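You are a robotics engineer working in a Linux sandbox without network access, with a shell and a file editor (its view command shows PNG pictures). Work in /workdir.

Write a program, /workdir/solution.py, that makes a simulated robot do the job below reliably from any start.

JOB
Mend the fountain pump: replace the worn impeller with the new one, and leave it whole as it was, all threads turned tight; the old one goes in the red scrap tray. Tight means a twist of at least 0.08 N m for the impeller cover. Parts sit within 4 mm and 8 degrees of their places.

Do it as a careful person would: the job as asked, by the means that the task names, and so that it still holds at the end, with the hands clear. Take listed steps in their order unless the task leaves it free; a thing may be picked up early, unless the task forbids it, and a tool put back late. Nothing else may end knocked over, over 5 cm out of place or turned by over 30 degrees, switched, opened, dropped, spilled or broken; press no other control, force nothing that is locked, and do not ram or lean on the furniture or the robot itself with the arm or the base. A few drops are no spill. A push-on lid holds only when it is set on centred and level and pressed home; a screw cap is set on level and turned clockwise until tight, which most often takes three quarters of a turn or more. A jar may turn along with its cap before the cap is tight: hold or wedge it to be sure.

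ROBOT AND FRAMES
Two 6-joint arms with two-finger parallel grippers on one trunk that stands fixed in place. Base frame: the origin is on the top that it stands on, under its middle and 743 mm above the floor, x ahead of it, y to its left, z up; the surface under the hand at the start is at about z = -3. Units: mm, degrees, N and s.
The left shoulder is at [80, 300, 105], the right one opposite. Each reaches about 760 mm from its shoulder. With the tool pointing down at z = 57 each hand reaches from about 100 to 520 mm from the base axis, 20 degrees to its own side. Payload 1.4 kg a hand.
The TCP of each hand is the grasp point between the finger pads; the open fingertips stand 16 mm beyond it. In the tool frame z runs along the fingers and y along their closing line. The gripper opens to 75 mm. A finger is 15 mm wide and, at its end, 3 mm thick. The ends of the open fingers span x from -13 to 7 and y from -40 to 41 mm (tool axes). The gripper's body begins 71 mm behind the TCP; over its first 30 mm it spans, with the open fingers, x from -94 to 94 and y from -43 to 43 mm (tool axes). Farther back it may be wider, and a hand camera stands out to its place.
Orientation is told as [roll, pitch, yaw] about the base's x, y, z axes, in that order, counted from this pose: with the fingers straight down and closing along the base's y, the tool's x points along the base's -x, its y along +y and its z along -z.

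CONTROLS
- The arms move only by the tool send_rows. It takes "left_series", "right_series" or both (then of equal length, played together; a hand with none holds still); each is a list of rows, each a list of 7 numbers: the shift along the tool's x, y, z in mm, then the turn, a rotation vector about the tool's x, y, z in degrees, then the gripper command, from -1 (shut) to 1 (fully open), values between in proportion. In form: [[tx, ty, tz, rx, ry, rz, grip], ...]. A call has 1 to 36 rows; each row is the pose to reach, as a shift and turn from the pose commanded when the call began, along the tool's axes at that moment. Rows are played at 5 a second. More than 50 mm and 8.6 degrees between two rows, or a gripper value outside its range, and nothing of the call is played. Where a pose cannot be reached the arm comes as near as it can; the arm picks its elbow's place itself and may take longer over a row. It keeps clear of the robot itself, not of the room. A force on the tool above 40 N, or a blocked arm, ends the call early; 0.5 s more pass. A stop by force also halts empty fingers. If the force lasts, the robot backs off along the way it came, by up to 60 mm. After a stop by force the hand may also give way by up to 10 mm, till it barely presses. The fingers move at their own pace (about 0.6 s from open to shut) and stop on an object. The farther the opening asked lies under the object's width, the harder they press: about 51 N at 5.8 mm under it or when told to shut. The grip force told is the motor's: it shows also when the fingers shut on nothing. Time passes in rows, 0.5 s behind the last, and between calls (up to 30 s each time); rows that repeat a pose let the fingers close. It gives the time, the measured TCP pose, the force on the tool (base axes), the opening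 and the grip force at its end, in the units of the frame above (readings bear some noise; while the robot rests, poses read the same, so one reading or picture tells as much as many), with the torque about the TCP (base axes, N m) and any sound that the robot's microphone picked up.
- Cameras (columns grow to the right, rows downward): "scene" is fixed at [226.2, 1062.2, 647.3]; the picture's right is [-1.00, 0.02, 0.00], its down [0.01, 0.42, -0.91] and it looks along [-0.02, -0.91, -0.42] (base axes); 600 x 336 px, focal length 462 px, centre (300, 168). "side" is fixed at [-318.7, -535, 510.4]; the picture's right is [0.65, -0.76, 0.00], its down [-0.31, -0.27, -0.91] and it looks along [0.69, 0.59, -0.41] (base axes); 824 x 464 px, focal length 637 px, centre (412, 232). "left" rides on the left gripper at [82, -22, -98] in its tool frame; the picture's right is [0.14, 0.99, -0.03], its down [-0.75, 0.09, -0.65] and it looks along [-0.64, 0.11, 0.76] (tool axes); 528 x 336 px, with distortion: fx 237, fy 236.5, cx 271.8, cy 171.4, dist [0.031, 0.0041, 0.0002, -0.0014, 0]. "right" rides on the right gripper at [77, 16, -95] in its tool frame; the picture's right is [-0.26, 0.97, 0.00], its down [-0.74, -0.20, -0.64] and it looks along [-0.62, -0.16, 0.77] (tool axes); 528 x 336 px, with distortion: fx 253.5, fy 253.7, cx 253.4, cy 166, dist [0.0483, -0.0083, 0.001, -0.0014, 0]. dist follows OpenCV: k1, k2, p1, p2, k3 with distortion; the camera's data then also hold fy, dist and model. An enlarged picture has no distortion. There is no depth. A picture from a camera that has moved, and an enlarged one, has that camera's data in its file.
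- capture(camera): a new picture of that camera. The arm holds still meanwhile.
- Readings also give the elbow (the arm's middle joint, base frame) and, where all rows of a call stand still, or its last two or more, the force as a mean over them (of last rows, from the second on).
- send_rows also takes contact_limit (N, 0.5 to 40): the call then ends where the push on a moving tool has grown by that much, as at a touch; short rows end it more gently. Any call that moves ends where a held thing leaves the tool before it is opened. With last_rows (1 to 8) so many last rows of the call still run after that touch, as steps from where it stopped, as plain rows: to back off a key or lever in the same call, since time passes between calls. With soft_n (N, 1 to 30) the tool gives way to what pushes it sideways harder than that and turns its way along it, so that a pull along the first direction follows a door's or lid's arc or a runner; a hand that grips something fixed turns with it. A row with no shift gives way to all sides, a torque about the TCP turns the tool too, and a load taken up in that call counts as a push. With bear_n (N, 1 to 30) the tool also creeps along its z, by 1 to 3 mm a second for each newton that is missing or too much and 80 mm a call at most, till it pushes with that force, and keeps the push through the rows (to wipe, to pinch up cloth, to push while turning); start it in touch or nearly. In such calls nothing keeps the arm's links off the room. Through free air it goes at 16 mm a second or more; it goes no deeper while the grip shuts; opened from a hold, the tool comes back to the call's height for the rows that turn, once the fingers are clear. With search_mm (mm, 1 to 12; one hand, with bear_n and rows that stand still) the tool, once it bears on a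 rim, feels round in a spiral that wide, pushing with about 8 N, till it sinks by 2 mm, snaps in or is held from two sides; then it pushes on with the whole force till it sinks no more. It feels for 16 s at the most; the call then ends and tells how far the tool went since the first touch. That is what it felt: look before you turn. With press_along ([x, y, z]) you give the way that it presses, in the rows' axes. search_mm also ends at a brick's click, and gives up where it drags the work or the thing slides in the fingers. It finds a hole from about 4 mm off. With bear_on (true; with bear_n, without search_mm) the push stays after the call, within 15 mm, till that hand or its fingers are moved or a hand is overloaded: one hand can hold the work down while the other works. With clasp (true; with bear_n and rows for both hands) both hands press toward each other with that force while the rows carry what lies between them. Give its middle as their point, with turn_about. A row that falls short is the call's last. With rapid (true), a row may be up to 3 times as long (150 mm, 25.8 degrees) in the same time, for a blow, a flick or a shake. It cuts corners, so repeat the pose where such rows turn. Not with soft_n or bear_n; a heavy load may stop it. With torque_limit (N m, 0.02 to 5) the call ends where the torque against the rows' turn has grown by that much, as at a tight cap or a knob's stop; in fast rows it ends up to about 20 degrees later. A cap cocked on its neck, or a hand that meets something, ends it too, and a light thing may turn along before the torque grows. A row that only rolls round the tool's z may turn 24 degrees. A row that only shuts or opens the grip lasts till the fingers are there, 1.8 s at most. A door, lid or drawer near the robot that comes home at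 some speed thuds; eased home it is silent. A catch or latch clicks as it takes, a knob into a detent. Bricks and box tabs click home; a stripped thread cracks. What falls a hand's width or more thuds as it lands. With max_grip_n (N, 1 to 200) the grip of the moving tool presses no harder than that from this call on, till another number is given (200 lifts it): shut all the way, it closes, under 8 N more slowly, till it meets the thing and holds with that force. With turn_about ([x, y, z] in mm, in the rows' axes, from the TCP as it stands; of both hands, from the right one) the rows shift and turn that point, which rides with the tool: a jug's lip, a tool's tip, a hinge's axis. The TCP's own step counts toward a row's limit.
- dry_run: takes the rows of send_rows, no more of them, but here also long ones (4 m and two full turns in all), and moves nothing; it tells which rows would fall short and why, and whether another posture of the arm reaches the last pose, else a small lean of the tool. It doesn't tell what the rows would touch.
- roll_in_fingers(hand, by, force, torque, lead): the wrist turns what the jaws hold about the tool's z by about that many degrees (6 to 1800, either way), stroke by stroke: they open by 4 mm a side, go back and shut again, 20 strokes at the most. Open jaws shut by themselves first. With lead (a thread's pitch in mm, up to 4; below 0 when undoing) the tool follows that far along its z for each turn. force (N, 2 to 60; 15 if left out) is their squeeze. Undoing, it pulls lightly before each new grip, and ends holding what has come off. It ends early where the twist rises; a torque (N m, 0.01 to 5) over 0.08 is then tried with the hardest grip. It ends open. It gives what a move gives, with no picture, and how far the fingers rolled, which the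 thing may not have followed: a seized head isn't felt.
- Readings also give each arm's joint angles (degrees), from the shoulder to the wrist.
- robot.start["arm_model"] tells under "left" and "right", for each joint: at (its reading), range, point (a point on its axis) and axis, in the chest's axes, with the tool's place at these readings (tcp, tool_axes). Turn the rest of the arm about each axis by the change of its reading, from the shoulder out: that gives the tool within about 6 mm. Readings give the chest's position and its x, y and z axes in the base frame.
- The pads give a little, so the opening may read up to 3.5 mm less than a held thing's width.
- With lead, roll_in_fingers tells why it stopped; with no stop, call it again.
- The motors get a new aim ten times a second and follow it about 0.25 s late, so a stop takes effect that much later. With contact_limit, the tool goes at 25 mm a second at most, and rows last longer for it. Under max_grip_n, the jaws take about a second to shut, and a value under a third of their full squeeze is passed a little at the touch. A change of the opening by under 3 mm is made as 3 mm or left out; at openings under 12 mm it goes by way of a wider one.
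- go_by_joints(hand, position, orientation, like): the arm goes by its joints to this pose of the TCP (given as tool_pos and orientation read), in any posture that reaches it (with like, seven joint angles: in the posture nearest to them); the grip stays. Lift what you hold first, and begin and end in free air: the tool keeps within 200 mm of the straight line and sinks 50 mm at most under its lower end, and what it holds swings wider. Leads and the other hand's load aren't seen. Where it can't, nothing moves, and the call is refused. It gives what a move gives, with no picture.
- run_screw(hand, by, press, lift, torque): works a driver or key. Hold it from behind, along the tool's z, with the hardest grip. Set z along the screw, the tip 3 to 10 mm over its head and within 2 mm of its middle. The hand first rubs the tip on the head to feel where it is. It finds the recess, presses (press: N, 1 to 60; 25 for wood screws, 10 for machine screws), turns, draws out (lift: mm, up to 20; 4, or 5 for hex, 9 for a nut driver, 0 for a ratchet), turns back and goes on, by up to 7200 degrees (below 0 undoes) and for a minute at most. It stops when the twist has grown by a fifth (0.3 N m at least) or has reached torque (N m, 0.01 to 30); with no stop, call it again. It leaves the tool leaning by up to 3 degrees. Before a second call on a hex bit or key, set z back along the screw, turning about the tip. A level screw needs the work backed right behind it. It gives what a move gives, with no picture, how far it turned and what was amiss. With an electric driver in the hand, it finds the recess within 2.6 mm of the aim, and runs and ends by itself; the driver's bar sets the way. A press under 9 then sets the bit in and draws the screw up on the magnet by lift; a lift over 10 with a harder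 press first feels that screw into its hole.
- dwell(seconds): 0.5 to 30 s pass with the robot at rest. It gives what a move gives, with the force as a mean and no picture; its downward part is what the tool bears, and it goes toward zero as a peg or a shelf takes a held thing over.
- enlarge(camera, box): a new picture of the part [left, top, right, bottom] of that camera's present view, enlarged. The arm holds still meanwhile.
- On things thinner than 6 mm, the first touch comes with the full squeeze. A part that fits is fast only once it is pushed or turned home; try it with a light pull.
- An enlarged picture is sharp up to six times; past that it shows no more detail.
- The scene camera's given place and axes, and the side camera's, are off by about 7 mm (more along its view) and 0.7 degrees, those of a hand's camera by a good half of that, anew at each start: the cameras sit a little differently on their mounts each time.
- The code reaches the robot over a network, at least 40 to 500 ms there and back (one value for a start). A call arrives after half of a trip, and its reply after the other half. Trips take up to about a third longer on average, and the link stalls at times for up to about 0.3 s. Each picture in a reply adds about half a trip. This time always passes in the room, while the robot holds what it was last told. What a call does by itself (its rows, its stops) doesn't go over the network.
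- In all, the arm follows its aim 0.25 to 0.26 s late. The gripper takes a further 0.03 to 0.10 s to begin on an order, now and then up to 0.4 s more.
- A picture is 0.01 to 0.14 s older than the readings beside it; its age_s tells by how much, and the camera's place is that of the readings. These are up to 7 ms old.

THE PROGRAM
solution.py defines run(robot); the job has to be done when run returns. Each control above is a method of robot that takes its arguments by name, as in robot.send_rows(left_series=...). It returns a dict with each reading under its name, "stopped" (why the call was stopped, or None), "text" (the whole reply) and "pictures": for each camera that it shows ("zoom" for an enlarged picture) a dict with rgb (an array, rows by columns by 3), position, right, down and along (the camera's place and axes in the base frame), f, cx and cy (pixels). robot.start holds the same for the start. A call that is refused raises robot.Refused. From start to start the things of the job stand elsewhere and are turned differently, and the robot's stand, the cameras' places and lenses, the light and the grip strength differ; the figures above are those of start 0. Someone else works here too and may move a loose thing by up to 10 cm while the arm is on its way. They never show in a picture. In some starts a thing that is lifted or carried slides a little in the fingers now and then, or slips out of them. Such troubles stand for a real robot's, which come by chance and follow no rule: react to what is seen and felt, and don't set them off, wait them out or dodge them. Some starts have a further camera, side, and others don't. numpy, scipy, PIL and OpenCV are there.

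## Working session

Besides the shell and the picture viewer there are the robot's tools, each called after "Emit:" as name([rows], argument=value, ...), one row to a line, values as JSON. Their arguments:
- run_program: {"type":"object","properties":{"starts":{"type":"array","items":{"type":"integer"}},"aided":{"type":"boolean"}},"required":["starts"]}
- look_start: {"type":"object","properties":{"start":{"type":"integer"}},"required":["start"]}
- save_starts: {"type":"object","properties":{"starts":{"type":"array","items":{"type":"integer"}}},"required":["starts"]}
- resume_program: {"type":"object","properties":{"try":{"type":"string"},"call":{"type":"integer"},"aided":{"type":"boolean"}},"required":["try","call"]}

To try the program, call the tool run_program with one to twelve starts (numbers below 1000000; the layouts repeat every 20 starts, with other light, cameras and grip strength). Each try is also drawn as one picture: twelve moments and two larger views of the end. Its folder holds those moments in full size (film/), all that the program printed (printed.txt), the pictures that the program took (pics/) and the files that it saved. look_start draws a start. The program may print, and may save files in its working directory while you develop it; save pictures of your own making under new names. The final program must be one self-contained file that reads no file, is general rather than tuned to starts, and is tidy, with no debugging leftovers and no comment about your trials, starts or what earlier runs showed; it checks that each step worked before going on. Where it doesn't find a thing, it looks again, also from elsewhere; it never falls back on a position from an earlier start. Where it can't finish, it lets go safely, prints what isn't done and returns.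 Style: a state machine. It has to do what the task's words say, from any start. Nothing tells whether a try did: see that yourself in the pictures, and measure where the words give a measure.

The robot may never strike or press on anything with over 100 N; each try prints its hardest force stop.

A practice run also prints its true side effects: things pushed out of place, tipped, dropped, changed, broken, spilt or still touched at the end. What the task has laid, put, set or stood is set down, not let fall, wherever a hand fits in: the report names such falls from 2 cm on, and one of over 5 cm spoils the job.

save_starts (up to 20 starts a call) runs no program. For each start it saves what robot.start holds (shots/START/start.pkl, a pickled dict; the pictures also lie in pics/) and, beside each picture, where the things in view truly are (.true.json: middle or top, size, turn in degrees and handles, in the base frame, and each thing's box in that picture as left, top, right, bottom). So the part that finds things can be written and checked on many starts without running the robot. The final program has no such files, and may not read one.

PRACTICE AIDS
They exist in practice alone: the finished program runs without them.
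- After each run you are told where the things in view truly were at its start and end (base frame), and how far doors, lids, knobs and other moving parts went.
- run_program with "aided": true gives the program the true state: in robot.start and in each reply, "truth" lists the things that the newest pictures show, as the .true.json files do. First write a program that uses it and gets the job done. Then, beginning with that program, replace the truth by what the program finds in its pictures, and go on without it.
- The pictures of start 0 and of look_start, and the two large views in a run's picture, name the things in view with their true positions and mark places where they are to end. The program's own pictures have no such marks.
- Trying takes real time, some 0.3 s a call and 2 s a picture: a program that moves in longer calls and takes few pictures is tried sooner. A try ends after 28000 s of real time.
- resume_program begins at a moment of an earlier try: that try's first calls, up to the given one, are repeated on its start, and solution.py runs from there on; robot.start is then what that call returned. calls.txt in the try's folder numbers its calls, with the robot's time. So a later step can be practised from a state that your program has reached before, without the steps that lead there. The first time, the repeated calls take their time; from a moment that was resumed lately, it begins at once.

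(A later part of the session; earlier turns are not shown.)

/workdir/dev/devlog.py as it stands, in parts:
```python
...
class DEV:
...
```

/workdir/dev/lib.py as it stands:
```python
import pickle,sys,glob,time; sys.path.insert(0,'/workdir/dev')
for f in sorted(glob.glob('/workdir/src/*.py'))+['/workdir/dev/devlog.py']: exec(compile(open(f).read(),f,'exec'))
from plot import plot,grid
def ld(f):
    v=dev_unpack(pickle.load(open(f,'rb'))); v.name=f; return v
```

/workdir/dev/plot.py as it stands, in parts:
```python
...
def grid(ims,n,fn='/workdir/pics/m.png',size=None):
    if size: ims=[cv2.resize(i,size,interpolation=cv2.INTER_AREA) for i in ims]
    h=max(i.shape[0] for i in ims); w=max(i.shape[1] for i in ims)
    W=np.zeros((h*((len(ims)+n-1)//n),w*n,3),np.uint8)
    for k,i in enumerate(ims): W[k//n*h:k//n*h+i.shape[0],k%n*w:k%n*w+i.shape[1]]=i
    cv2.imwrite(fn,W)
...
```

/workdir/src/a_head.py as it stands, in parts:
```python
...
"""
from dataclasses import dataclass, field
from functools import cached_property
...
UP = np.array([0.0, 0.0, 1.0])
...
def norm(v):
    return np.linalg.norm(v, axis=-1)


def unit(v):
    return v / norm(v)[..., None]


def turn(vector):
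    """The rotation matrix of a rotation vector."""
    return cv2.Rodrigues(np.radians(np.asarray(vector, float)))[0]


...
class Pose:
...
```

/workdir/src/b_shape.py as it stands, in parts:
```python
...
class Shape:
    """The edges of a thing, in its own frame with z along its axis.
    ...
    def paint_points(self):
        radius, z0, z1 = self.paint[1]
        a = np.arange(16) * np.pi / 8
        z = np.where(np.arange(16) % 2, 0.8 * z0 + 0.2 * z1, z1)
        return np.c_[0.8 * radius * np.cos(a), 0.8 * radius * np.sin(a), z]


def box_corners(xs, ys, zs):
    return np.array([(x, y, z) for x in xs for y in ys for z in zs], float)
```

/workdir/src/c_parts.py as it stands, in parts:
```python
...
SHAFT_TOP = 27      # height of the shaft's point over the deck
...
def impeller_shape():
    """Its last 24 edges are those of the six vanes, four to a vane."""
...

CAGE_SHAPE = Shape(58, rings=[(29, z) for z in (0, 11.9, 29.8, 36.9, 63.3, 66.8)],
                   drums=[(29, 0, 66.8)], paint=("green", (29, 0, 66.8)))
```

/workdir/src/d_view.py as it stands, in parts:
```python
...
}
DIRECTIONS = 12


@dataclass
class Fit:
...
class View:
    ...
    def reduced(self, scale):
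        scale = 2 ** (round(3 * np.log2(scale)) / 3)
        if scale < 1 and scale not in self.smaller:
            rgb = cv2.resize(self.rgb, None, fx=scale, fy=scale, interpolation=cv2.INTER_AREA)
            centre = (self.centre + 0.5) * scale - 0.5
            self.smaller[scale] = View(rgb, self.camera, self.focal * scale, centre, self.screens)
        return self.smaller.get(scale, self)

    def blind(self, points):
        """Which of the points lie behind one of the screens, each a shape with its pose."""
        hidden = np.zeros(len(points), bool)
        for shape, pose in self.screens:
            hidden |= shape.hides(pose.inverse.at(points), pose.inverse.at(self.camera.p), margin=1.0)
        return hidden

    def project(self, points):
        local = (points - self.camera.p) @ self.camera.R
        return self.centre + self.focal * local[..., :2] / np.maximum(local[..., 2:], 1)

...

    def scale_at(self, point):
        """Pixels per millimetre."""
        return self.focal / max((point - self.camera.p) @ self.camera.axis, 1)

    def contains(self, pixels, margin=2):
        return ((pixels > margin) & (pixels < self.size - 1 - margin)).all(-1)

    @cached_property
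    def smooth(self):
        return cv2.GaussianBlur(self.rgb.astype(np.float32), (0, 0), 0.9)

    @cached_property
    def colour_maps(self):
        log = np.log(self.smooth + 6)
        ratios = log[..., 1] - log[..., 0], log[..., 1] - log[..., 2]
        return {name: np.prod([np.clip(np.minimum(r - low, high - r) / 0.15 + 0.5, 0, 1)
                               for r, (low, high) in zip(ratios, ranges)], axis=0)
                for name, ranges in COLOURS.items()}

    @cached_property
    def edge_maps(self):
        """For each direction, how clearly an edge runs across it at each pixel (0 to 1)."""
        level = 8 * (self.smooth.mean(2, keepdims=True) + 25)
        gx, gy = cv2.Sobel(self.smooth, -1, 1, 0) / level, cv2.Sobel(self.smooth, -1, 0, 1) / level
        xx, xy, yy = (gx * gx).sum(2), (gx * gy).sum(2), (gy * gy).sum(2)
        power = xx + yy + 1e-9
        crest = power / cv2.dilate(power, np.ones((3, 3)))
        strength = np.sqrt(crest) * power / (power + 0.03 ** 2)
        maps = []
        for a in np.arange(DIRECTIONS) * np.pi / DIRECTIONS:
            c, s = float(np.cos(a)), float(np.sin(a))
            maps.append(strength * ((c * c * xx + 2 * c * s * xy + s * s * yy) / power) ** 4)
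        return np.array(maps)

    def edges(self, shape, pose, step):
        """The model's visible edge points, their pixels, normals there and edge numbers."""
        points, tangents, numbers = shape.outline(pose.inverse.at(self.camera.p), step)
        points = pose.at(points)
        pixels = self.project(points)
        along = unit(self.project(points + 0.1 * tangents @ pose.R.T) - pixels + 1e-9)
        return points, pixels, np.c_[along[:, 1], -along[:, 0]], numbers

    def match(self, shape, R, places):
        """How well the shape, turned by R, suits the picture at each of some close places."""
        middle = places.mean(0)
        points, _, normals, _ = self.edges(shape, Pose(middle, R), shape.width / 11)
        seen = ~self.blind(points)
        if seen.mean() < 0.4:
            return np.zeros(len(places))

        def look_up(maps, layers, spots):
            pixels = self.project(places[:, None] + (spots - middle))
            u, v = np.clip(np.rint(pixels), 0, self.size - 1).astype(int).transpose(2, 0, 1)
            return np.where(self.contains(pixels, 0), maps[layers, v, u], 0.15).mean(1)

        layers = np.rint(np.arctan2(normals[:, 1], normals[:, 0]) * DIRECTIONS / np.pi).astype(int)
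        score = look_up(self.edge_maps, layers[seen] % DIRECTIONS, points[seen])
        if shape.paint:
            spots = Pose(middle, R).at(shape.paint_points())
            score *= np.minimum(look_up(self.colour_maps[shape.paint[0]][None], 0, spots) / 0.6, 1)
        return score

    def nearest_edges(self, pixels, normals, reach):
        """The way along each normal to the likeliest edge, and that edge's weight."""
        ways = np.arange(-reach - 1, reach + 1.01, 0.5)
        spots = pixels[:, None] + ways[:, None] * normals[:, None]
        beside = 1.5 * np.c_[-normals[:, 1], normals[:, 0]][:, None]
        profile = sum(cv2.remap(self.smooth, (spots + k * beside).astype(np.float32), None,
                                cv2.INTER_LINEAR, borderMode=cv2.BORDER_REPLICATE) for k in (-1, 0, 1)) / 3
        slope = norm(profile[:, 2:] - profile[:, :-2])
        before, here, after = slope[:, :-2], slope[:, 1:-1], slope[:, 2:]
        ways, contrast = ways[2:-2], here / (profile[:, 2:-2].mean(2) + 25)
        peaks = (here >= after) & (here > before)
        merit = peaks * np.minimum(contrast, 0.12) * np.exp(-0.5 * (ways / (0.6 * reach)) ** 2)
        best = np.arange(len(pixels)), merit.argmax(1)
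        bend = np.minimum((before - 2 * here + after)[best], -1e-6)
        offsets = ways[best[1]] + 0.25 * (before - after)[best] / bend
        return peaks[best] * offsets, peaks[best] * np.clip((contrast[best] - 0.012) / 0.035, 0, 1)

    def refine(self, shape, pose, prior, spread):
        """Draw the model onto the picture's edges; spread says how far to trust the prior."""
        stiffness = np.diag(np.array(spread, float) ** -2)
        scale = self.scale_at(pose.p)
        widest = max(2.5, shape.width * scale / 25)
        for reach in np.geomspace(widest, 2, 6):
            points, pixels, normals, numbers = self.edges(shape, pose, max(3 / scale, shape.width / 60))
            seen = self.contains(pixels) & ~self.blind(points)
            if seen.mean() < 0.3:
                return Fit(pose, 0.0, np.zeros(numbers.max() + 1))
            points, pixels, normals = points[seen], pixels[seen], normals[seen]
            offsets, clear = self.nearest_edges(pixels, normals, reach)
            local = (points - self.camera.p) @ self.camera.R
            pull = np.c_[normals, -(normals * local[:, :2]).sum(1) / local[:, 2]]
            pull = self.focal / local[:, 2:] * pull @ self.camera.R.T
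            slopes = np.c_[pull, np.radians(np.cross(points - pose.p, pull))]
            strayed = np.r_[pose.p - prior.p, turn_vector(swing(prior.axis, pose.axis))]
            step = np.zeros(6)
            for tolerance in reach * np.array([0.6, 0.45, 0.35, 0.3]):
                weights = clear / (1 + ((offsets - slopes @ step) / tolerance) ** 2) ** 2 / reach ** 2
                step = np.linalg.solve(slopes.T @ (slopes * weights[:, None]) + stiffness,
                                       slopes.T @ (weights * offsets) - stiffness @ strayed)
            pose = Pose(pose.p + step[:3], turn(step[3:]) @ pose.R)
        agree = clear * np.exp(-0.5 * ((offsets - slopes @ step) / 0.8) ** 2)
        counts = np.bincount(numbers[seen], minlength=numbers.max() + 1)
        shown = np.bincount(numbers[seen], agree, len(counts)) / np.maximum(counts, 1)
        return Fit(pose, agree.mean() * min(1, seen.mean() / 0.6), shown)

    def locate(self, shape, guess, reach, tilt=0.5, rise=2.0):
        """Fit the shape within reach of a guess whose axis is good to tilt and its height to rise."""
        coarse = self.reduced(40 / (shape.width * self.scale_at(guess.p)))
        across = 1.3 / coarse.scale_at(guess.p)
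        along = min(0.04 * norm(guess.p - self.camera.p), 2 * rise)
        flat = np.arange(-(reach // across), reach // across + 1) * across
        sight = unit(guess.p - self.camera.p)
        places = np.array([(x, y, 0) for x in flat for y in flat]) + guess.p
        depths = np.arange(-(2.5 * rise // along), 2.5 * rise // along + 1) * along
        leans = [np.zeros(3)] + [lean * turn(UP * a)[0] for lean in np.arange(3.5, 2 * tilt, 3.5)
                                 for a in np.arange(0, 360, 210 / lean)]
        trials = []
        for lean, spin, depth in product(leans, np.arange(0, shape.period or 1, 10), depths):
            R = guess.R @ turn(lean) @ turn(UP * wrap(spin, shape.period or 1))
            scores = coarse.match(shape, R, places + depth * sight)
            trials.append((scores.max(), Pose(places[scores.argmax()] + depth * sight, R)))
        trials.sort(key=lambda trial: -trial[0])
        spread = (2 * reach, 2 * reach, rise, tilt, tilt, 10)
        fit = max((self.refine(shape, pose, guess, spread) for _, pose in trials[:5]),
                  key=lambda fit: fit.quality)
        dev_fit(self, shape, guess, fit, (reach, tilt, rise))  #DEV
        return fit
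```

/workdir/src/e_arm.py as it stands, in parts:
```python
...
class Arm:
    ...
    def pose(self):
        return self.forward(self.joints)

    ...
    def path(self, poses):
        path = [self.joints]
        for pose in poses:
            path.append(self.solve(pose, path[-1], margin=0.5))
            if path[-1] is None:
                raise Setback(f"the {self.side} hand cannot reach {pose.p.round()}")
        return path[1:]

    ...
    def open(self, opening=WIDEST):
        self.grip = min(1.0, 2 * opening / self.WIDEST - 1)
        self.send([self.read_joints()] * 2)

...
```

View /workdir/pics/m.png

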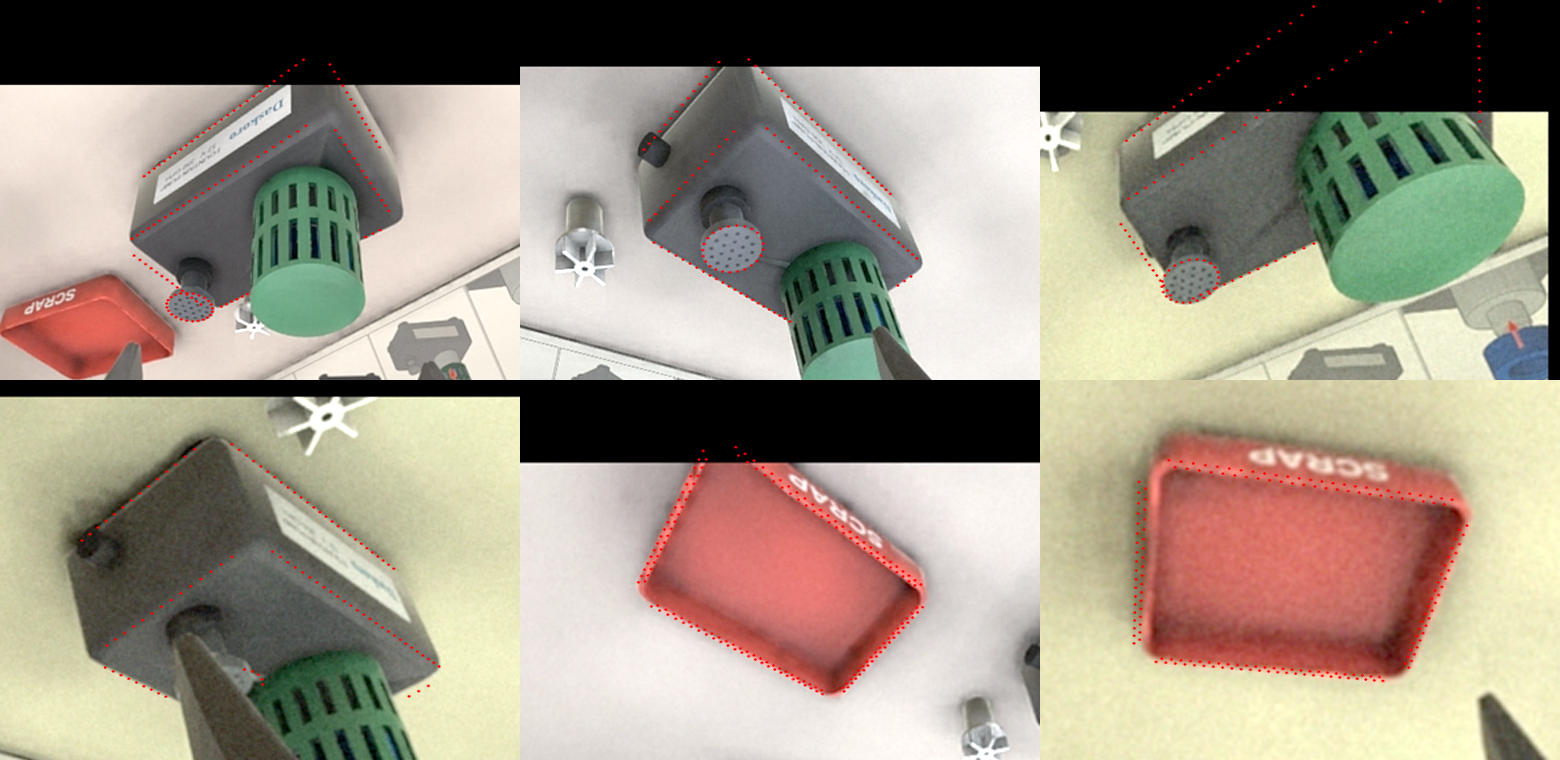

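```bash
cd /workdir && grep -B1 " u" runs/008_start8/log.txt | grep -v '^--' | cut -c1-130 | head -30; python3 - <<'E'
import sys; sys.path.insert(0,'dev')
from plot import *
import glob
ims=[cv2.resize(cv2.imread(glob.glob(f'shots/{i}/pics/*left.png')[0]),(300,190),interpolation=cv2.INTER_AREA) for i in range(20)]
grid(ims,5)
E
```

```text
   err [ 1.6 -0.7 -2.1] [-0.15  0.19  0.21 -0.35 -0.03 -1.42]
34 u-90 t 54.7 p [291.5, 0.8, 93.5] o [1.1, -2.1, -142.7] F [-3.7, 7.5, -4.9] M [-0.16, 0.11, -0.2] w 47.2 29.8  
   err [ 1.8 -0.4 -2.1] [-0.12 -0.01  0.49 -0.48 -0.01 -2.1 ]
37 u-75 t 56.5 p [291.7, 1.1, 93.6] o [0.6, -2.3, -128.4] F [-2.9, 5.0, -3.5] M [0.37, 0.56, -0.14] w 47.2 29.4  
   err [ 1.6 -0.3 -2. ] [-0.1   0.09  0.31 -0.41 -0.09 -1.49]
40 u-50 t 58.6 p [291.5, 1.2, 93.9] o [-0.5, -2.4, -102.8] F [-2.8, 5.6, -3.9] M [0.26, 0.49, -0.11] w 47.2 29.6  
   err [ 2.4 -0.9 -1.1] [-0.13  0.05  0.1  -0.61 -0.13 -1.14]
43 u0 t 62.0 p [292.3, 0.7, 95.2] o [-2.2, -1.6, -52.4] F [-2.6, 4.7, -2.4] M [-0.04, 0.43, -0.06] w 47.2 29.4  
   err [ 4.5 -1.4  0.2] [-0.19  0.21 -0.48 -0.62  0.18 -1.06]
46 u50 t 65.4 p [294.4, 0.2, 96.9] o [-2.7, 0.1, -2.3] F [6.6, -6.4, 4.2] M [0.01, 0.13, -0.06] w 47.2 29.3  
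   err [ 4.3 -1.6  1.2] [-0.21  0.28 -0.68 -0.35  0.19 -0.56]
49 u100 t 68.8 p [294.2, 0.0, 98.4] o [-1.5, 2.1, 48.2] F [7.6, -6.5, 4.2] M [0.62, 0.45, -0.08] w 47.2 30.1  
```

View /workdir/pics/m.png

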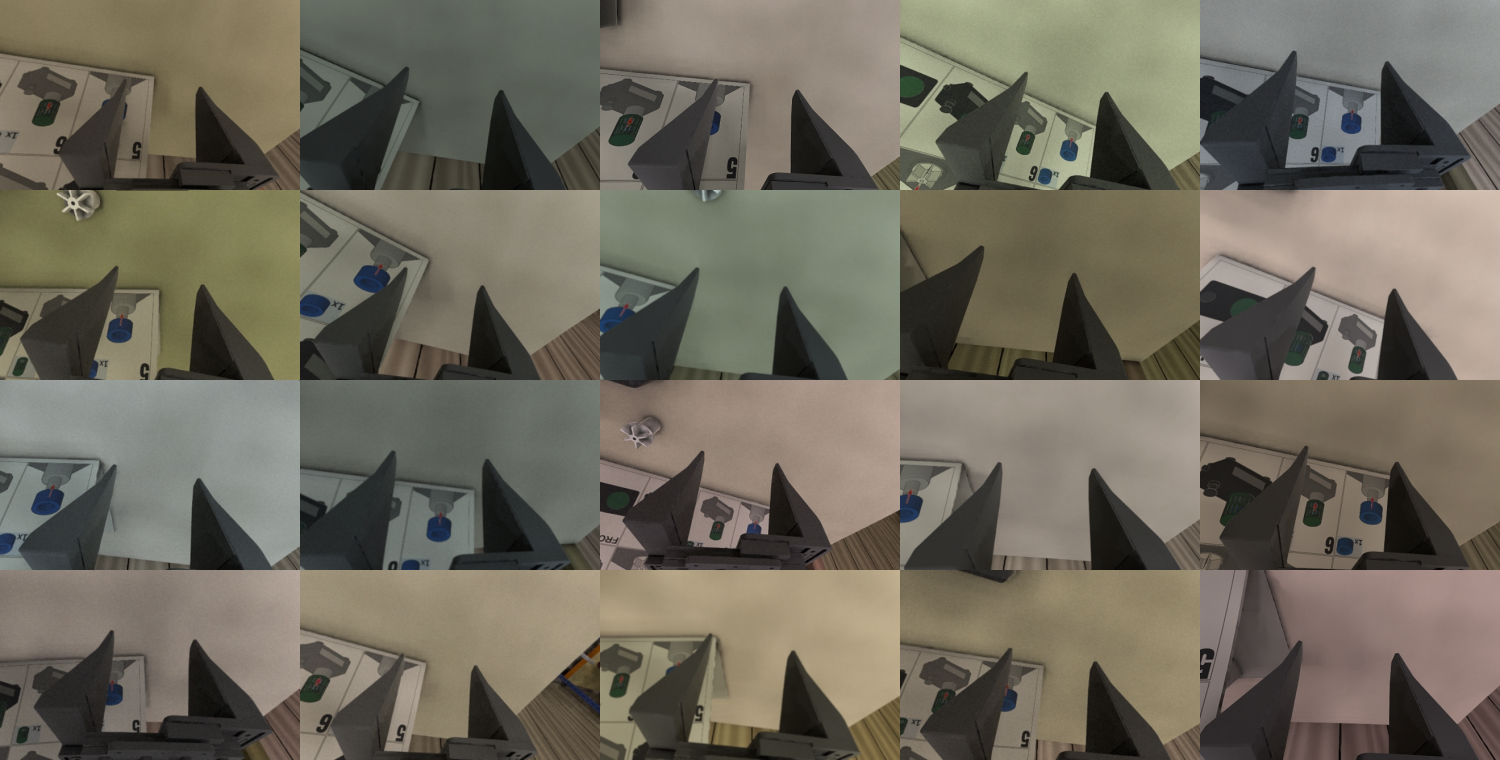

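```bash
cd /workdir && python3 - <<'E'
p='/workdir/src/c_parts.py'; s=open(p).read()
s=s[:s.index('CAGE_SHAPE')]+'''def level_edges(x0, x1, y, z, corner=8):
    """The straight parts of a level rectangle with round corners."""
    return ([((x0 + corner, side, z), (x1 - corner, side, z)) for side in (y, -y)]
            + [((x, corner - y, z), (x, y - corner, z)) for x in (x0, x1)])


def motor_shape():
    """Its origin is where the shaft leaves the deck; x points to the nozzle."""
    nozzle = [(87, 0, 29.7) + 14.5 * turn(UP * angle)[0] for angle in range(0, 361, 30)]
    posts = [((x, y, -55), (x, y, -7)) for x in (-36.8, 108.8) for y in (-39.7, 39.7)]
    return Shape(110, lines=level_edges(-38.3, 110.3, 41, -2.7) + level_edges(-38.3, 110.3, 41, -59.6)
                 + posts + list(zip(nozzle, nozzle[1:])),
                 blocks=[box_corners((-36.8, 108.8), (-39.7, 39.7), (-59.6, -2.7))], period=360)


def tray_shape():
    return Shape(110, lines=level_edges(-65, 65, 50, 28) + level_edges(-62.3, 62.3, 47.3, 28)
                 + level_edges(-65, 65, 50, 1), blocks=[box_corners((-65, 65), (-50, 50), (0, 28))],
                 paint=("red", (50, 28, 28)), period=180)


@dataclass(eq=False)
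class Part:
    name: str
    shape: Shape
    radius: float
    height: float
    hold: float = 0     # height of the fingertips over its foot
    squeeze: float = 0  # grip force, N
    seat: float = 0     # height of its foot over the deck when it is fitted
    mouth: float = 0    # height over the deck at which its foot first meets the pump
    push: float = 0     # force that takes it home, N


CAGE = Part("strainer cage",
            Shape(58, rings=[(29, z) for z in (0, 11.9, 29.8, 36.9, 63.3, 66.8)],
                  drums=[(29, 0, 66.8)], paint=("green", (29, 0, 66.8))),
            radius=29, height=69, hold=37, squeeze=35, mouth=60, push=30)
COVER = Part("impeller cover",
             Shape(49, rings=[(24.5, 0), (24.5, 32.8), (22.4, 35.8), (22.4, 59.8), (13.7, 59.8)],
                   drums=[(24.5, 0, 32.8), (22.4, 35.8, 59.8)], paint=("blue", (22.4, 35.8, 59.8))),
             radius=24.5, height=60, hold=9, squeeze=30, mouth=29, push=5)
BUSH = Part("shaft bush",
            Shape(16, rings=[(8, 0), (8, 13), (3.5, 13)], drums=[(8, 0, 13)], paint=("orange", (8, 0, 13))),
            radius=8, height=13, hold=3.5, squeeze=25, seat=16, mouth=SHAFT_TOP, push=8)
WORN = Part("worn impeller", impeller_shape(),
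            radius=16.5, height=50, hold=40.5, squeeze=35, seat=-34, mouth=SHAFT_TOP, push=10)
NEW = replace(WORN, name="new impeller", shape=impeller_shape())
WELL = Part("shaft", Shape(41, rings=[(20.56, 0), (20.56, 3), (18.1, 3), (11.4, -1)], drums=[(1.54, 0, 25.5)]),
            radius=20.5, height=SHAFT_TOP)
MOTOR = Part("pump", motor_shape(), radius=110, height=0)
TRAY = Part("scrap tray", tray_shape(), radius=80, height=28)
for _p in (CAGE, COVER, BUSH, WORN, NEW, WELL, MOTOR, TRAY): _p.shape.name = _p.name.split()[0 if _p in (WORN, NEW) else -1]  #DEV


'''
open(p,'w').write(s)
p='/workdir/src/a_head.py'; s=open(p).read()
s=s.replace('dataclass, field','dataclass, field, replace')
open(p,'w').write(s)
p='/workdir/src/d_view.py'; s=open(p).read().rstrip('\n')+'''

    def scan(self, shape, R, tiles, size):
        """The likeliest fits of a shape, turned by R or about its axis, on level square tiles."""
        trials = []
        for tile in tiles[self.contains(self.project(tiles), -15)]:
            if not 9 < shape.width * self.scale_at(tile) < 500:
                continue
            coarse = self.reduced(22 / (shape.width * self.scale_at(tile)))
            flat = np.arange(-size / 2, size / 2, 1.3 / coarse.scale_at(tile))
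            places = tile + np.stack(np.meshgrid(flat, flat, 0), -1).reshape(-1, 3)
            if shape.paint:
                places = places[coarse.painted(shape, R, places) > 0.5]
            if len(places):
                turns = [R @ turn(UP * spin) for spin in np.arange(0, shape.period or 1, 15)]
                scores = np.array([coarse.match(shape, turned, places) for turned in turns])
                spin, place = np.unravel_index(scores.argmax(), scores.shape)
                trials.append((scores.max(), Pose(places[place], turns[spin])))
        trials.sort(key=lambda trial: -trial[0])
        fits = [self.refine(shape, pose, pose, (size, size, 8, 2, 2, 10)) for _, pose in trials[:8]]
        return sorted(fits, key=lambda fit: -fit.quality)


'''
a=s.index('    def match('); b=s.index('    def nearest_edges')
s=s[:a]+'''    def mean_at(self, maps, layers, places, offsets):
        pixels = self.project(places[:, None] + offsets)
        u, v = np.clip(np.rint(pixels), 0, self.size - 1).astype(int).transpose(2, 0, 1)
        return np.where(self.contains(pixels, 0), maps[layers, v, u], 0.15).mean(1)

    def painted(self, shape, R, places):
        """How well the picture's colour suits the shape at each of the places (0 to 1)."""
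        if not shape.paint:
            return np.ones(len(places))
        colour = self.colour_maps[shape.paint[0]][None]
        return np.minimum(self.mean_at(colour, 0, places, shape.paint_points() @ R.T) / 0.6, 1)

    def match(self, shape, R, places):
        """How well the shape, turned by R, suits the picture at each of some close places."""
        middle = places.mean(0)
        points, _, normals, _ = self.edges(shape, Pose(middle, R), shape.width / 11)
        seen = ~self.blind(points)
        if seen.mean() < 0.3:
            return np.zeros(len(places))
        layers = np.rint(np.arctan2(normals[:, 1], normals[:, 0]) * DIRECTIONS / np.pi).astype(int)
        score = self.mean_at(self.edge_maps, layers[seen] % DIRECTIONS, places, points[seen] - middle)
        return score * self.painted(shape, R, places)

'''+s[b:]
s=s.replace('''        places = np.array([(x, y, 0) for x in flat for y in flat]) + guess.p
''','''        places = guess.p + np.stack(np.meshgrid(flat, flat, 0), -1).reshape(-1, 3)
''')
s=s.replace('''        return Fit(pose, agree.mean() * min(1, seen.mean() / 0.6), shown)''','''        colour = min(1, 2 * self.painted(shape, pose.R, pose.p[None])[0])
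        return Fit(pose, agree.mean() * min(1, seen.mean() / 0.6) * colour, shown)''')
open(p,'w').write(s)
E
cat > dev/t_scan.py <<'E'
from lib import *
tiles=np.stack(np.meshgrid(np.arange(80,561,60.),np.arange(-510,511,60.),0),-1).reshape(-1,3)
for f in sorted(glob.glob('runs/015*/v*_15.pkl'))[int(sys.argv[1])::2]:
    v=ld(f); out=f[9:-4].ljust(28)
    for part,z in((CAGE,66),(NEW,0),(TRAY,0)):
        t0=time.time(); fits=v.scan(part.shape,np.eye(3),tiles+z*UP,60); true=np.array(v.d['truth'][part.name]['centre'])
        good=[f.quality for f in fits if norm((f.pose.p-true)[:2])<50]; bad=[f.quality for f in fits if norm((f.pose.p-true)[:2])>=50]
        out+=f' | {part.shape.name} vis {int(v.contains(v.project(true)))} good {max(good,default=0):.2f} bad {max(bad,default=0):.2f} {time.time()-t0:.1f}s'
    print(out)
E
export OMP_NUM_THREADS=1; python3 dev/t_scan.py 0 > /tmp/0 & python3 dev/t_scan.py 1 > /tmp/1; wait; sort /tmp/0 /tmp/1
```

```text
start13/v007_left_0_15       | cage vis 0 good 0.00 bad 0.00 0.0s | new vis 0 good 0.00 bad 0.44 2.1s | tray vis 0 good 0.00 bad 0.00 0.0s
start13/v009_left_35_15      | cage vis 1 good 0.78 bad 0.20 0.1s | new vis 1 good 0.00 bad 0.61 3.2s | tray vis 1 good 0.68 bad 0.36 0.2s
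start13/v011_left_70_15      | cage vis 1 good 0.77 bad 0.40 0.1s | new vis 1 good 0.59 bad 0.58 2.4s | tray vis 1 good 0.70 bad 0.44 0.2s
start13/v032_right_0_15      | cage vis 0 good 0.00 bad 0.00 0.0s | new vis 1 good 0.63 bad 0.42 1.9s | tray vis 1 good 0.40 bad 0.12 0.1s
start13/v034_right_35_15     | cage vis 1 good 0.71 bad 0.41 0.1s | new vis 1 good 0.65 bad 0.62 2.9s | tray vis 1 good 0.46 bad 0.14 0.2s
start13/v036_right_70_15     | cage vis 1 good 0.69 bad 0.45 0.1s | new vis 1 good 0.65 bad 0.65 2.7s | tray vis 1 good 0.28 bad 0.15 0.1s
start18/v007_left_0_15       | cage vis 1 good 0.77 bad 0.30 0.1s | new vis 0 good 0.00 bad 0.54 1.9s | tray vis 0 good 0.00 bad 0.00 0.0s
start18/v009_left_35_15      | cage vis 1 good 0.49 bad 0.34 0.1s | new vis 1 good 0.74 bad 0.60 2.9s | tray vis 1 good 0.58 bad 0.42 0.2s
start18/v011_left_70_15      | cage vis 1 good 0.52 bad 0.33 0.1s | new vis 1 good 0.65 bad 0.59 2.3s | tray vis 1 good 0.72 bad 0.32 0.2s
start18/v037_right_0_15      | cage vis 0 good 0.00 bad 0.00 0.0s | new vis 0 good 0.00 bad 0.44 2.2s | tray vis 1 good 0.44 bad 0.10 0.1s
start18/v039_right_35_15     | cage vis 1 good 0.72 bad 0.42 0.1s | new vis 1 good 0.00 bad 0.65 3.2s | tray vis 1 good 0.53 bad 0.22 0.2s
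start18/v041_right_70_15     | cage vis 1 good 0.58 bad 0.46 0.2s | new vis 1 good 0.00 bad 0.73 2.6s | tray vis 1 good 0.42 bad 0.28 0.2s
start2/v007_left_0_15        | cage vis 1 good 0.55 bad 0.39 0.1s | new vis 0 good 0.00 bad 0.52 2.0s | tray vis 0 good 0.00 bad 0.00 0.0s
start2/v009_left_35_15       | cage vis 1 good 0.58 bad 0.37 0.1s | new vis 0 good 0.70 bad 0.67 3.1s | tray vis 1 good 0.36 bad 0.64 0.3s
start2/v011_left_70_15       | cage vis 1 good 0.55 bad 0.58 0.1s | new vis 0 good 0.00 bad 0.63 2.5s | tray vis 1 good 0.00 bad 0.67 0.3s
start2/v037_right_0_15       | cage vis 0 good 0.00 bad 0.00 0.0s | new vis 0 good 0.00 bad 0.42 1.9s | tray vis 1 good 0.34 bad 0.16 0.1s
start2/v039_right_35_15      | cage vis 1 good 0.40 bad 0.38 0.1s | new vis 0 good 0.00 bad 0.59 2.9s | tray vis 1 good 0.67 bad 0.16 0.2s
start2/v041_right_70_15      | cage vis 1 good 0.50 bad 0.57 0.2s | new vis 1 good 0.61 bad 0.63 2.6s | tray vis 1 good 0.42 bad 0.09 0.1s
start6/v007_left_0_15        | cage vis 0 good 0.00 bad 0.00 0.0s | new vis 0 good 0.00 bad 0.48 2.1s | tray vis 0 good 0.00 bad 0.00 0.0s
start6/v009_left_35_15       | cage vis 1 good 0.77 bad 0.33 0.1s | new vis 0 good 0.00 bad 0.58 3.0s | tray vis 0 good 0.31 bad 0.32 0.1s
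start6/v011_left_70_15       | cage vis 1 good 0.60 bad 0.39 0.1s | new vis 1 good 0.66 bad 0.67 2.4s | tray vis 1 good 0.65 bad 0.67 0.2s
start6/v037_right_0_15       | cage vis 0 good 0.00 bad 0.00 0.0s | new vis 0 good 0.00 bad 0.57 1.9s | tray vis 0 good 0.00 bad 0.00 0.0s
start6/v039_right_35_15      | cage vis 1 good 0.80 bad 0.43 0.1s | new vis 0 good 0.00 bad 0.56 2.9s | tray vis 0 good 0.00 bad 0.00 0.0s
start6/v041_right_70_15      | cage vis 1 good 0.76 bad 0.38 0.1s | new vis 1 good 0.46 bad 0.62 2.4s | tray vis 0 good 0.00 bad 0.00 0.0s
```

```bash
cd /workdir && python3 - <<'E'
p='/workdir/src/d_view.py'; s=open(p).read()
a=s.index('    @cached_property\n    def edge_maps'); b=s.index('    def edges(')
s=s[:a]+'''    @cached_property
    def gradients(self):
        """The products xx, xy and yy of the relative change in colour at each pixel."""
        level = 8 * (self.smooth.mean(2, keepdims=True) + 25)
        gx, gy = cv2.Sobel(self.smooth, -1, 1, 0) / level, cv2.Sobel(self.smooth, -1, 0, 1) / level
        return np.array([(gx * gx).sum(2) + 1e-9, (gx * gy).sum(2), (gy * gy).sum(2) + 1e-9])

    @cached_property
    def edge_maps(self):
        """For each direction, how clearly an edge runs across it at each pixel, less the clutter around."""
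        power = self.gradients[0] + self.gradients[2]
        crest = power / cv2.dilate(power, np.ones((3, 3)))
        strength = np.sqrt(crest) * power / (power + 0.03 ** 2)
        maps = np.array([strength * facing(self.gradients, float(np.cos(a)), float(np.sin(a))) ** 4
                         for a in np.arange(DIRECTIONS) * np.pi / DIRECTIONS])
        return maps - cv2.GaussianBlur(maps.mean(0), (0, 0), 12)

'''+s[b:]
s=s.replace('''@dataclass
class Fit:''','''def facing(gradients, x, y):
    """The share of the change in colour that goes along a direction."""
    xx, xy, yy = gradients
    return (x * x * xx + 2 * x * y * xy + y * y * yy) / (xx + yy)


@dataclass
class Fit:''')
s=s.replace('''        agree = clear * np.exp(-0.5 * ((offsets - slopes @ step) / 0.8) ** 2)
''','''        u, v = np.clip(np.rint(pixels + offsets[:, None] * normals), 0, self.size - 1).astype(int).T
        agree = clear * np.exp(-0.5 * ((offsets - slopes @ step) / 0.8) ** 2)
        agree *= facing(self.gradients[:, v, u], *normals.T) ** 3
''')
s=s.replace('maps[layers, v, u], 0.15)','maps[layers, v, u], 0.05)')
s=s.replace('''        fits = [self.refine(shape, pose, pose, (size, size, 8, 2, 2, 10)) for _, pose in trials[:8]]
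        return sorted(fits, key=lambda fit: -fit.quality)
''','''        return [(score, pose) for n, (score, pose) in enumerate(trials[:8])
                if all(norm(pose.p - other.p) > shape.width / 2 for _, other in trials[:n])]
''').replace('The likeliest fits of a shape','Scores and likely poses of a shape')
open(p,'w').write(s)
p='/workdir/dev/t_scan.py'; s=open(p).read()
s=s.replace("fits=v.scan(part.shape,np.eye(3),tiles+z*UP,60)","fits=[Fit(p,q,0) for q,p in v.scan(part.shape,np.eye(3),tiles+z*UP,60)]").replace('<50','<70').replace('>=50','>=70')
open(p,'w').write(s)
E
export OMP_NUM_THREADS=1; python3 dev/t_scan.py 0 > /tmp/0 & python3 dev/t_scan.py 1 > /tmp/1; wait; sort /tmp/0 /tmp/1 | sed 's/ [0-9.]*s//g'
```

```text
start13/v007_left_0_15       | cage vis 0 good 0.00 bad 0.00 | new vis 0 good 0.00 bad 0.31 | tray vis 0 good 0.00 bad 0.00
start13/v009_left_35_15      | cage vis 1 good 0.27 bad 0.00 | new vis 1 good 0.23 bad 0.24 | tray vis 1 good 0.51 bad 0.10
start13/v011_left_70_15      | cage vis 1 good 0.29 bad 0.05 | new vis 1 good 0.23 bad 0.32 | tray vis 1 good 0.56 bad 0.10
start13/v032_right_0_15      | cage vis 0 good 0.00 bad 0.00 | new vis 1 good 0.25 bad 0.25 | tray vis 1 good 0.42 bad 0.05
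start13/v034_right_35_15     | cage vis 1 good 0.30 bad 0.14 | new vis 1 good 0.22 bad 0.30 | tray vis 1 good 0.45 bad 0.00
start13/v036_right_70_15     | cage vis 1 good 0.32 bad 0.09 | new vis 1 good 0.27 bad 0.31 | tray vis 1 good 0.30 bad 0.00
start18/v007_left_0_15       | cage vis 1 good 0.31 bad 0.00 | new vis 0 good 0.00 bad 0.28 | tray vis 0 good 0.00 bad 0.00
start18/v009_left_35_15      | cage vis 1 good 0.28 bad 0.00 | new vis 1 good 0.21 bad 0.39 | tray vis 1 good 0.53 bad 0.10
start18/v011_left_70_15      | cage vis 1 good 0.19 bad 0.00 | new vis 1 good 0.19 bad 0.32 | tray vis 1 good 0.55 bad 0.00
start18/v037_right_0_15      | cage vis 0 good 0.00 bad 0.00 | new vis 0 good 0.00 bad 0.23 | tray vis 1 good 0.32 bad -0.01
start18/v039_right_35_15     | cage vis 1 good 0.30 bad 0.11 | new vis 1 good 0.00 bad 0.27 | tray vis 1 good 0.54 bad 0.00
start18/v041_right_70_15     | cage vis 1 good 0.19 bad 0.26 | new vis 1 good 0.00 bad 0.44 | tray vis 1 good 0.48 bad 0.00
start2/v007_left_0_15        | cage vis 1 good 0.14 bad 0.06 | new vis 0 good 0.00 bad 0.20 | tray vis 0 good 0.00 bad 0.00
start2/v009_left_35_15       | cage vis 1 good 0.23 bad 0.10 | new vis 0 good 0.22 bad 0.21 | tray vis 1 good 0.00 bad 0.49
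start2/v011_left_70_15       | cage vis 1 good 0.21 bad 0.14 | new vis 0 good 0.00 bad 0.24 | tray vis 1 good 0.00 bad 0.45
start2/v037_right_0_15       | cage vis 0 good 0.00 bad 0.00 | new vis 0 good 0.00 bad 0.27 | tray vis 1 good 0.28 bad 0.00
start2/v039_right_35_15      | cage vis 1 good 0.27 bad 0.08 | new vis 0 good 0.00 bad 0.24 | tray vis 1 good 0.47 bad 0.00
start2/v041_right_70_15      | cage vis 1 good 0.24 bad 0.17 | new vis 1 good 0.26 bad 0.38 | tray vis 1 good 0.28 bad 0.00
start6/v007_left_0_15        | cage vis 0 good 0.00 bad 0.00 | new vis 0 good 0.00 bad 0.27 | tray vis 0 good 0.00 bad 0.00
start6/v009_left_35_15       | cage vis 1 good 0.29 bad 0.04 | new vis 0 good 0.00 bad 0.40 | tray vis 0 good 0.10 bad 0.07
start6/v011_left_70_15       | cage vis 1 good 0.23 bad 0.11 | new vis 1 good 0.29 bad 0.29 | tray vis 1 good 0.45 bad 0.46
start6/v037_right_0_15       | cage vis 0 good 0.00 bad 0.00 | new vis 0 good 0.00 bad 0.20 | tray vis 0 good 0.00 bad 0.00
start6/v039_right_35_15      | cage vis 1 good 0.30 bad 0.03 | new vis 0 good 0.00 bad 0.21 | tray vis 0 good 0.00 bad 0.00
start6/v041_right_70_15      | cage vis 1 good 0.26 bad 0.09 | new vis 1 good 0.20 bad 0.22 | tray vis 0 good 0.00 bad 0.00
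```

```bash
cd /workdir && cat > /tmp/a.py <<'E'
import sys; sys.path.insert(0,'/workdir/dev')
from lib import *
tiles=np.stack(np.meshgrid(np.arange(80,561,60.),np.arange(-510,511,60.),0),-1).reshape(-1,3); ims=[]
for f in '13/v034_right_35_15 18/v009_left_35_15 18/v039_right_35_15 18/v041_right_70_15 2/v041_right_70_15 6/v011_left_70_15'.split():
    v=ld(f'runs/015_start{f}.pkl'); im=v.rgb[...,::-1].copy()
    for q,p in v.scan(NEW.shape,np.eye(3),tiles,60):
        px=v.edges(NEW.shape,p,4)[1]
        for u in px: cv2.circle(im,tuple(map(int,u.round())),0,(0,0,255),-1)
        cv2.putText(im,f'{q:.2f}',tuple(map(int,px.max(0))),0,.4,(0,255,255),1,cv2.LINE_AA)
    ims.append(im)
grid(ims,3)
E
python3 /tmp/a.py
```

```text
(no output)
```

View /workdir/pics/m.png

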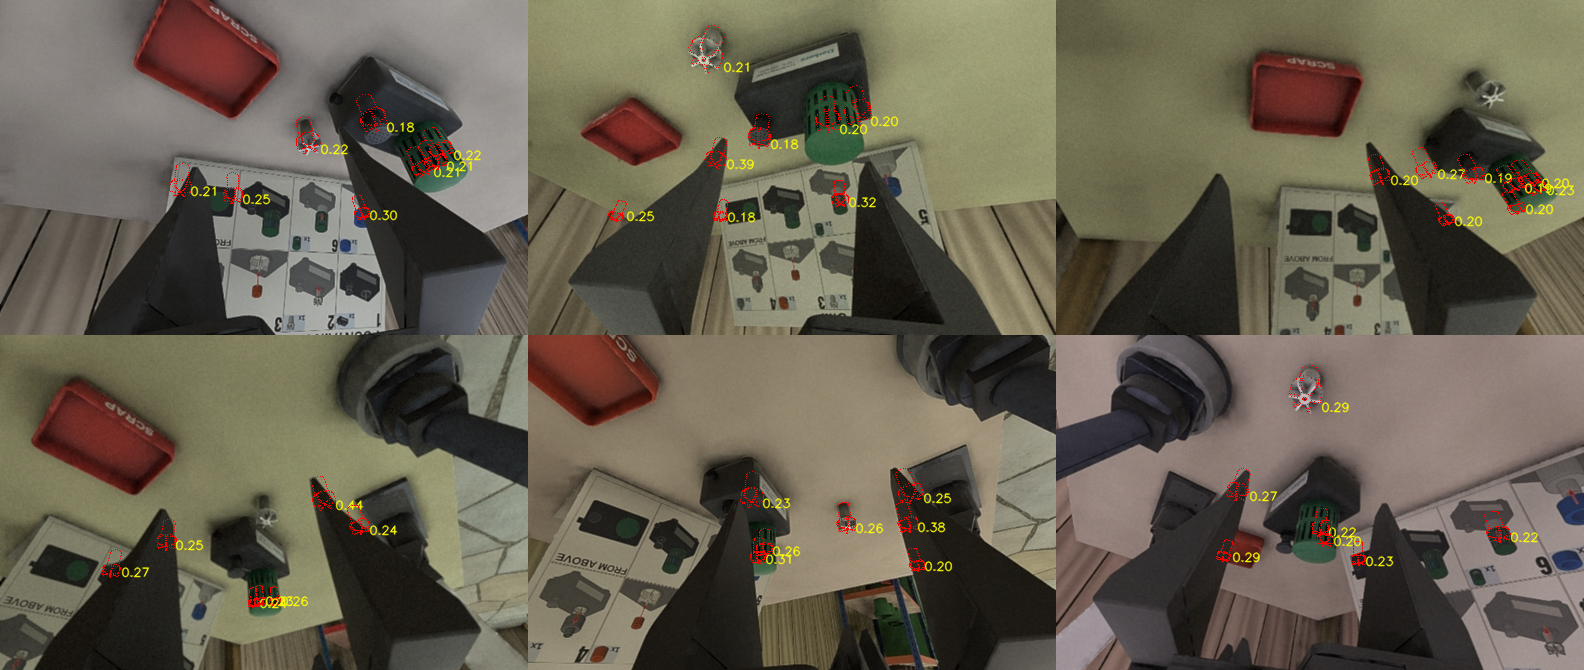

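```bash
cd /workdir && python3 - <<'E'
p='/workdir/src/d_view.py'; s=open(p).read()
a=s.index('    def scan(')
s=s[:a]+'''    @cached_property
    def bare_map(self):
        """Where the picture shows plain table (0 or 1)."""
        log = cv2.GaussianBlur(np.log(self.smooth + 6), (0, 0), 1.2)
        plain = cv2.morphologyEx(log, cv2.MORPH_GRADIENT, np.ones((3, 3))).max(2) < 0.07
        pixels = self.project(TILES[~self.blind(TILES)])
        u, v = np.rint(pixels[self.contains(pixels)]).astype(int).T
        if plain[v, u].sum() < 3:
            return np.zeros(plain.shape)
        unlike = log - np.median(log[v, u][plain[v, u]], axis=0)
        return 1.0 * (plain & (abs(unlike.mean(2)) < 0.35) & (np.ptp(unlike, axis=2) < 0.16))

    def isolated(self, shape, R, places):
        """How much the shape would stand out from bare table at each of the places (0 to 1)."""
        middle = places.mean(0)
        points, pixels, _, _ = self.edges(shape, Pose(middle, R), shape.width / 6)
        centre = points.mean(0)
        rim = points[ConvexHull(pixels).vertices] - centre
        around = self.mean_at(self.bare_map[None], 0, places, centre - middle + rim + 14 * unit(rim))
        within = self.mean_at(self.bare_map[None], 0, places, centre - middle + 0.8 * rim)
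        return around * np.minimum((1 - within) / 0.6, 1)

    def scan(self, shape, R, height):
        """Likely poses, the best first, of a shape turned by R and about the upright, at some height."""
        trials, tiles = [], TILES + height * UP
        for tile in tiles[self.contains(self.project(tiles), -15)]:
            if not 9 < shape.width * self.scale_at(tile) < 500:
                continue
            coarse = self.reduced(28 / (shape.width * self.scale_at(tile)))
            flat = np.arange(-TILE / 2, TILE / 2, 1.3 / coarse.scale_at(tile))
            places = tile + np.stack(np.meshgrid(flat, flat, 0), -1).reshape(-1, 3)
            likely = coarse.painted(shape, R, places) if shape.paint else self.isolated(shape, R, places)
            kept = (likely > 0.4) & ~self.blind(places)
            if kept.any():
                turns = [turn(UP * spin) @ R for spin in np.arange(0, shape.period or 1, 15)]
                scores = likely[kept] * [coarse.match(shape, turned, places[kept]) for turned in turns]
                spin, place = np.unravel_index(scores.argmax(), scores.shape)
                trials.append((scores.max(), Pose(places[kept][place], turns[spin])))
        trials.sort(key=lambda trial: -trial[0])
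        DEV.scores = {id(pose): score for score, pose in trials}  #DEV
        return [pose for n, (score, pose) in enumerate(trials[:8]) if score > 0.07
                and all(norm(pose.p - other.p) > shape.width / 2 for _, other in trials[:n])]


'''
s=s.replace('''DIRECTIONS = 12
''','''DIRECTIONS = 12
TILE = 50
TILES = np.array([(x, y, 0.0) for x in range(75, 540, TILE) for y in range(-500, 501, TILE)])
''')
open(p,'w').write(s)
p='/workdir/dev/t_scan.py'; s=open(p).read()
s=s.replace("[Fit(p,q,0) for q,p in v.scan(part.shape,np.eye(3),tiles+z*UP,60)]","[Fit(p,DEV.scores[id(p)],0) for p in v.scan(part.shape,np.eye(3),z)]").replace("((CAGE,66),(NEW,0),(TRAY,0))","((CAGE,66),(NEW,0),(MOTOR,66))").replace("[part.name]","[CAGE.name if part is MOTOR else part.name]")
open(p,'w').write(s)
E
export OMP_NUM_THREADS=1; python3 dev/t_scan.py 0 > /tmp/0 & python3 dev/t_scan.py 1 > /tmp/1; wait; sort /tmp/0 /tmp/1 | sed 's/ 0\.[0-9]s//g; s/good //g; s/bad //g'
```

```text
start13/v007_left_0_15       | cage vis 0 0.00 0.00 | new vis 0 0.00 0.14 | pump vis 0 0.00 0.13
start13/v009_left_35_15      | cage vis 1 0.30 0.00 | new vis 1 0.00 0.16 1.1s | pump vis 1 0.18 0.17 1.3s
start13/v011_left_70_15      | cage vis 1 0.29 0.00 | new vis 1 0.00 0.11 1.2s | pump vis 1 0.14 0.26 1.7s
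start13/v032_right_0_15      | cage vis 0 0.00 0.00 | new vis 1 0.26 0.11 | pump vis 0 0.00 0.12
start13/v034_right_35_15     | cage vis 1 0.27 0.09 | new vis 1 0.22 0.10 1.3s | pump vis 1 0.15 0.17 1.5s
start13/v036_right_70_15     | cage vis 1 0.33 0.14 | new vis 1 0.19 0.21 1.0s | pump vis 1 0.00 0.28 1.3s
start18/v007_left_0_15       | cage vis 1 0.31 0.00 | new vis 0 0.00 0.09 | pump vis 1 0.09 0.14
start18/v009_left_35_15      | cage vis 1 0.27 0.00 | new vis 1 0.24 0.12 1.2s | pump vis 1 0.18 0.20 1.5s
start18/v011_left_70_15      | cage vis 1 0.18 0.00 | new vis 1 0.18 0.16 1.0s | pump vis 1 0.00 0.20 1.6s
start18/v037_right_0_15      | cage vis 0 0.00 0.00 | new vis 0 0.00 0.14 | pump vis 0 0.00 0.22
start18/v039_right_35_15     | cage vis 1 0.31 0.10 | new vis 1 0.12 0.13 1.3s | pump vis 1 0.35 0.18 1.7s
start18/v041_right_70_15     | cage vis 1 0.08 0.23 | new vis 1 0.15 0.14 1.2s | pump vis 1 0.00 0.22 1.7s
start2/v007_left_0_15        | cage vis 1 0.15 0.00 | new vis 0 0.00 0.12 | pump vis 1 0.09 0.12
start2/v009_left_35_15       | cage vis 1 0.20 0.08 | new vis 0 0.19 0.09 1.2s | pump vis 1 0.16 0.21 1.5s
start2/v011_left_70_15       | cage vis 1 0.18 0.09 | new vis 0 0.00 0.11 1.0s | pump vis 1 0.00 0.19 1.6s
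start2/v037_right_0_15       | cage vis 0 0.00 0.00 | new vis 0 0.00 0.12 | pump vis 0 0.00 0.16
start2/v039_right_35_15      | cage vis 1 0.23 0.00 | new vis 0 0.00 0.10 1.2s | pump vis 1 0.17 0.21 1.3s
start2/v041_right_70_15      | cage vis 1 0.21 0.13 | new vis 1 0.25 0.14 1.1s | pump vis 1 0.00 0.22 1.7s
start6/v007_left_0_15        | cage vis 0 0.00 0.00 | new vis 0 0.00 0.17 | pump vis 0 0.00 0.15
start6/v009_left_35_15       | cage vis 1 0.29 0.00 | new vis 0 0.00 0.14 1.1s | pump vis 1 0.22 0.14 1.6s
start6/v011_left_70_15       | cage vis 1 0.20 0.08 | new vis 1 0.22 0.13 1.1s | pump vis 1 0.17 0.23 1.7s
start6/v037_right_0_15       | cage vis 0 0.00 0.00 | new vis 0 0.00 0.15 | pump vis 0 0.00 0.16
start6/v039_right_35_15      | cage vis 1 0.32 0.00 | new vis 0 0.00 0.18 1.3s | pump vis 1 0.08 0.12 1.6s
start6/v041_right_70_15      | cage vis 1 0.25 0.00 | new vis 1 0.24 0.12 1.1s | pump vis 1 0.15 0.31 1.4s
```

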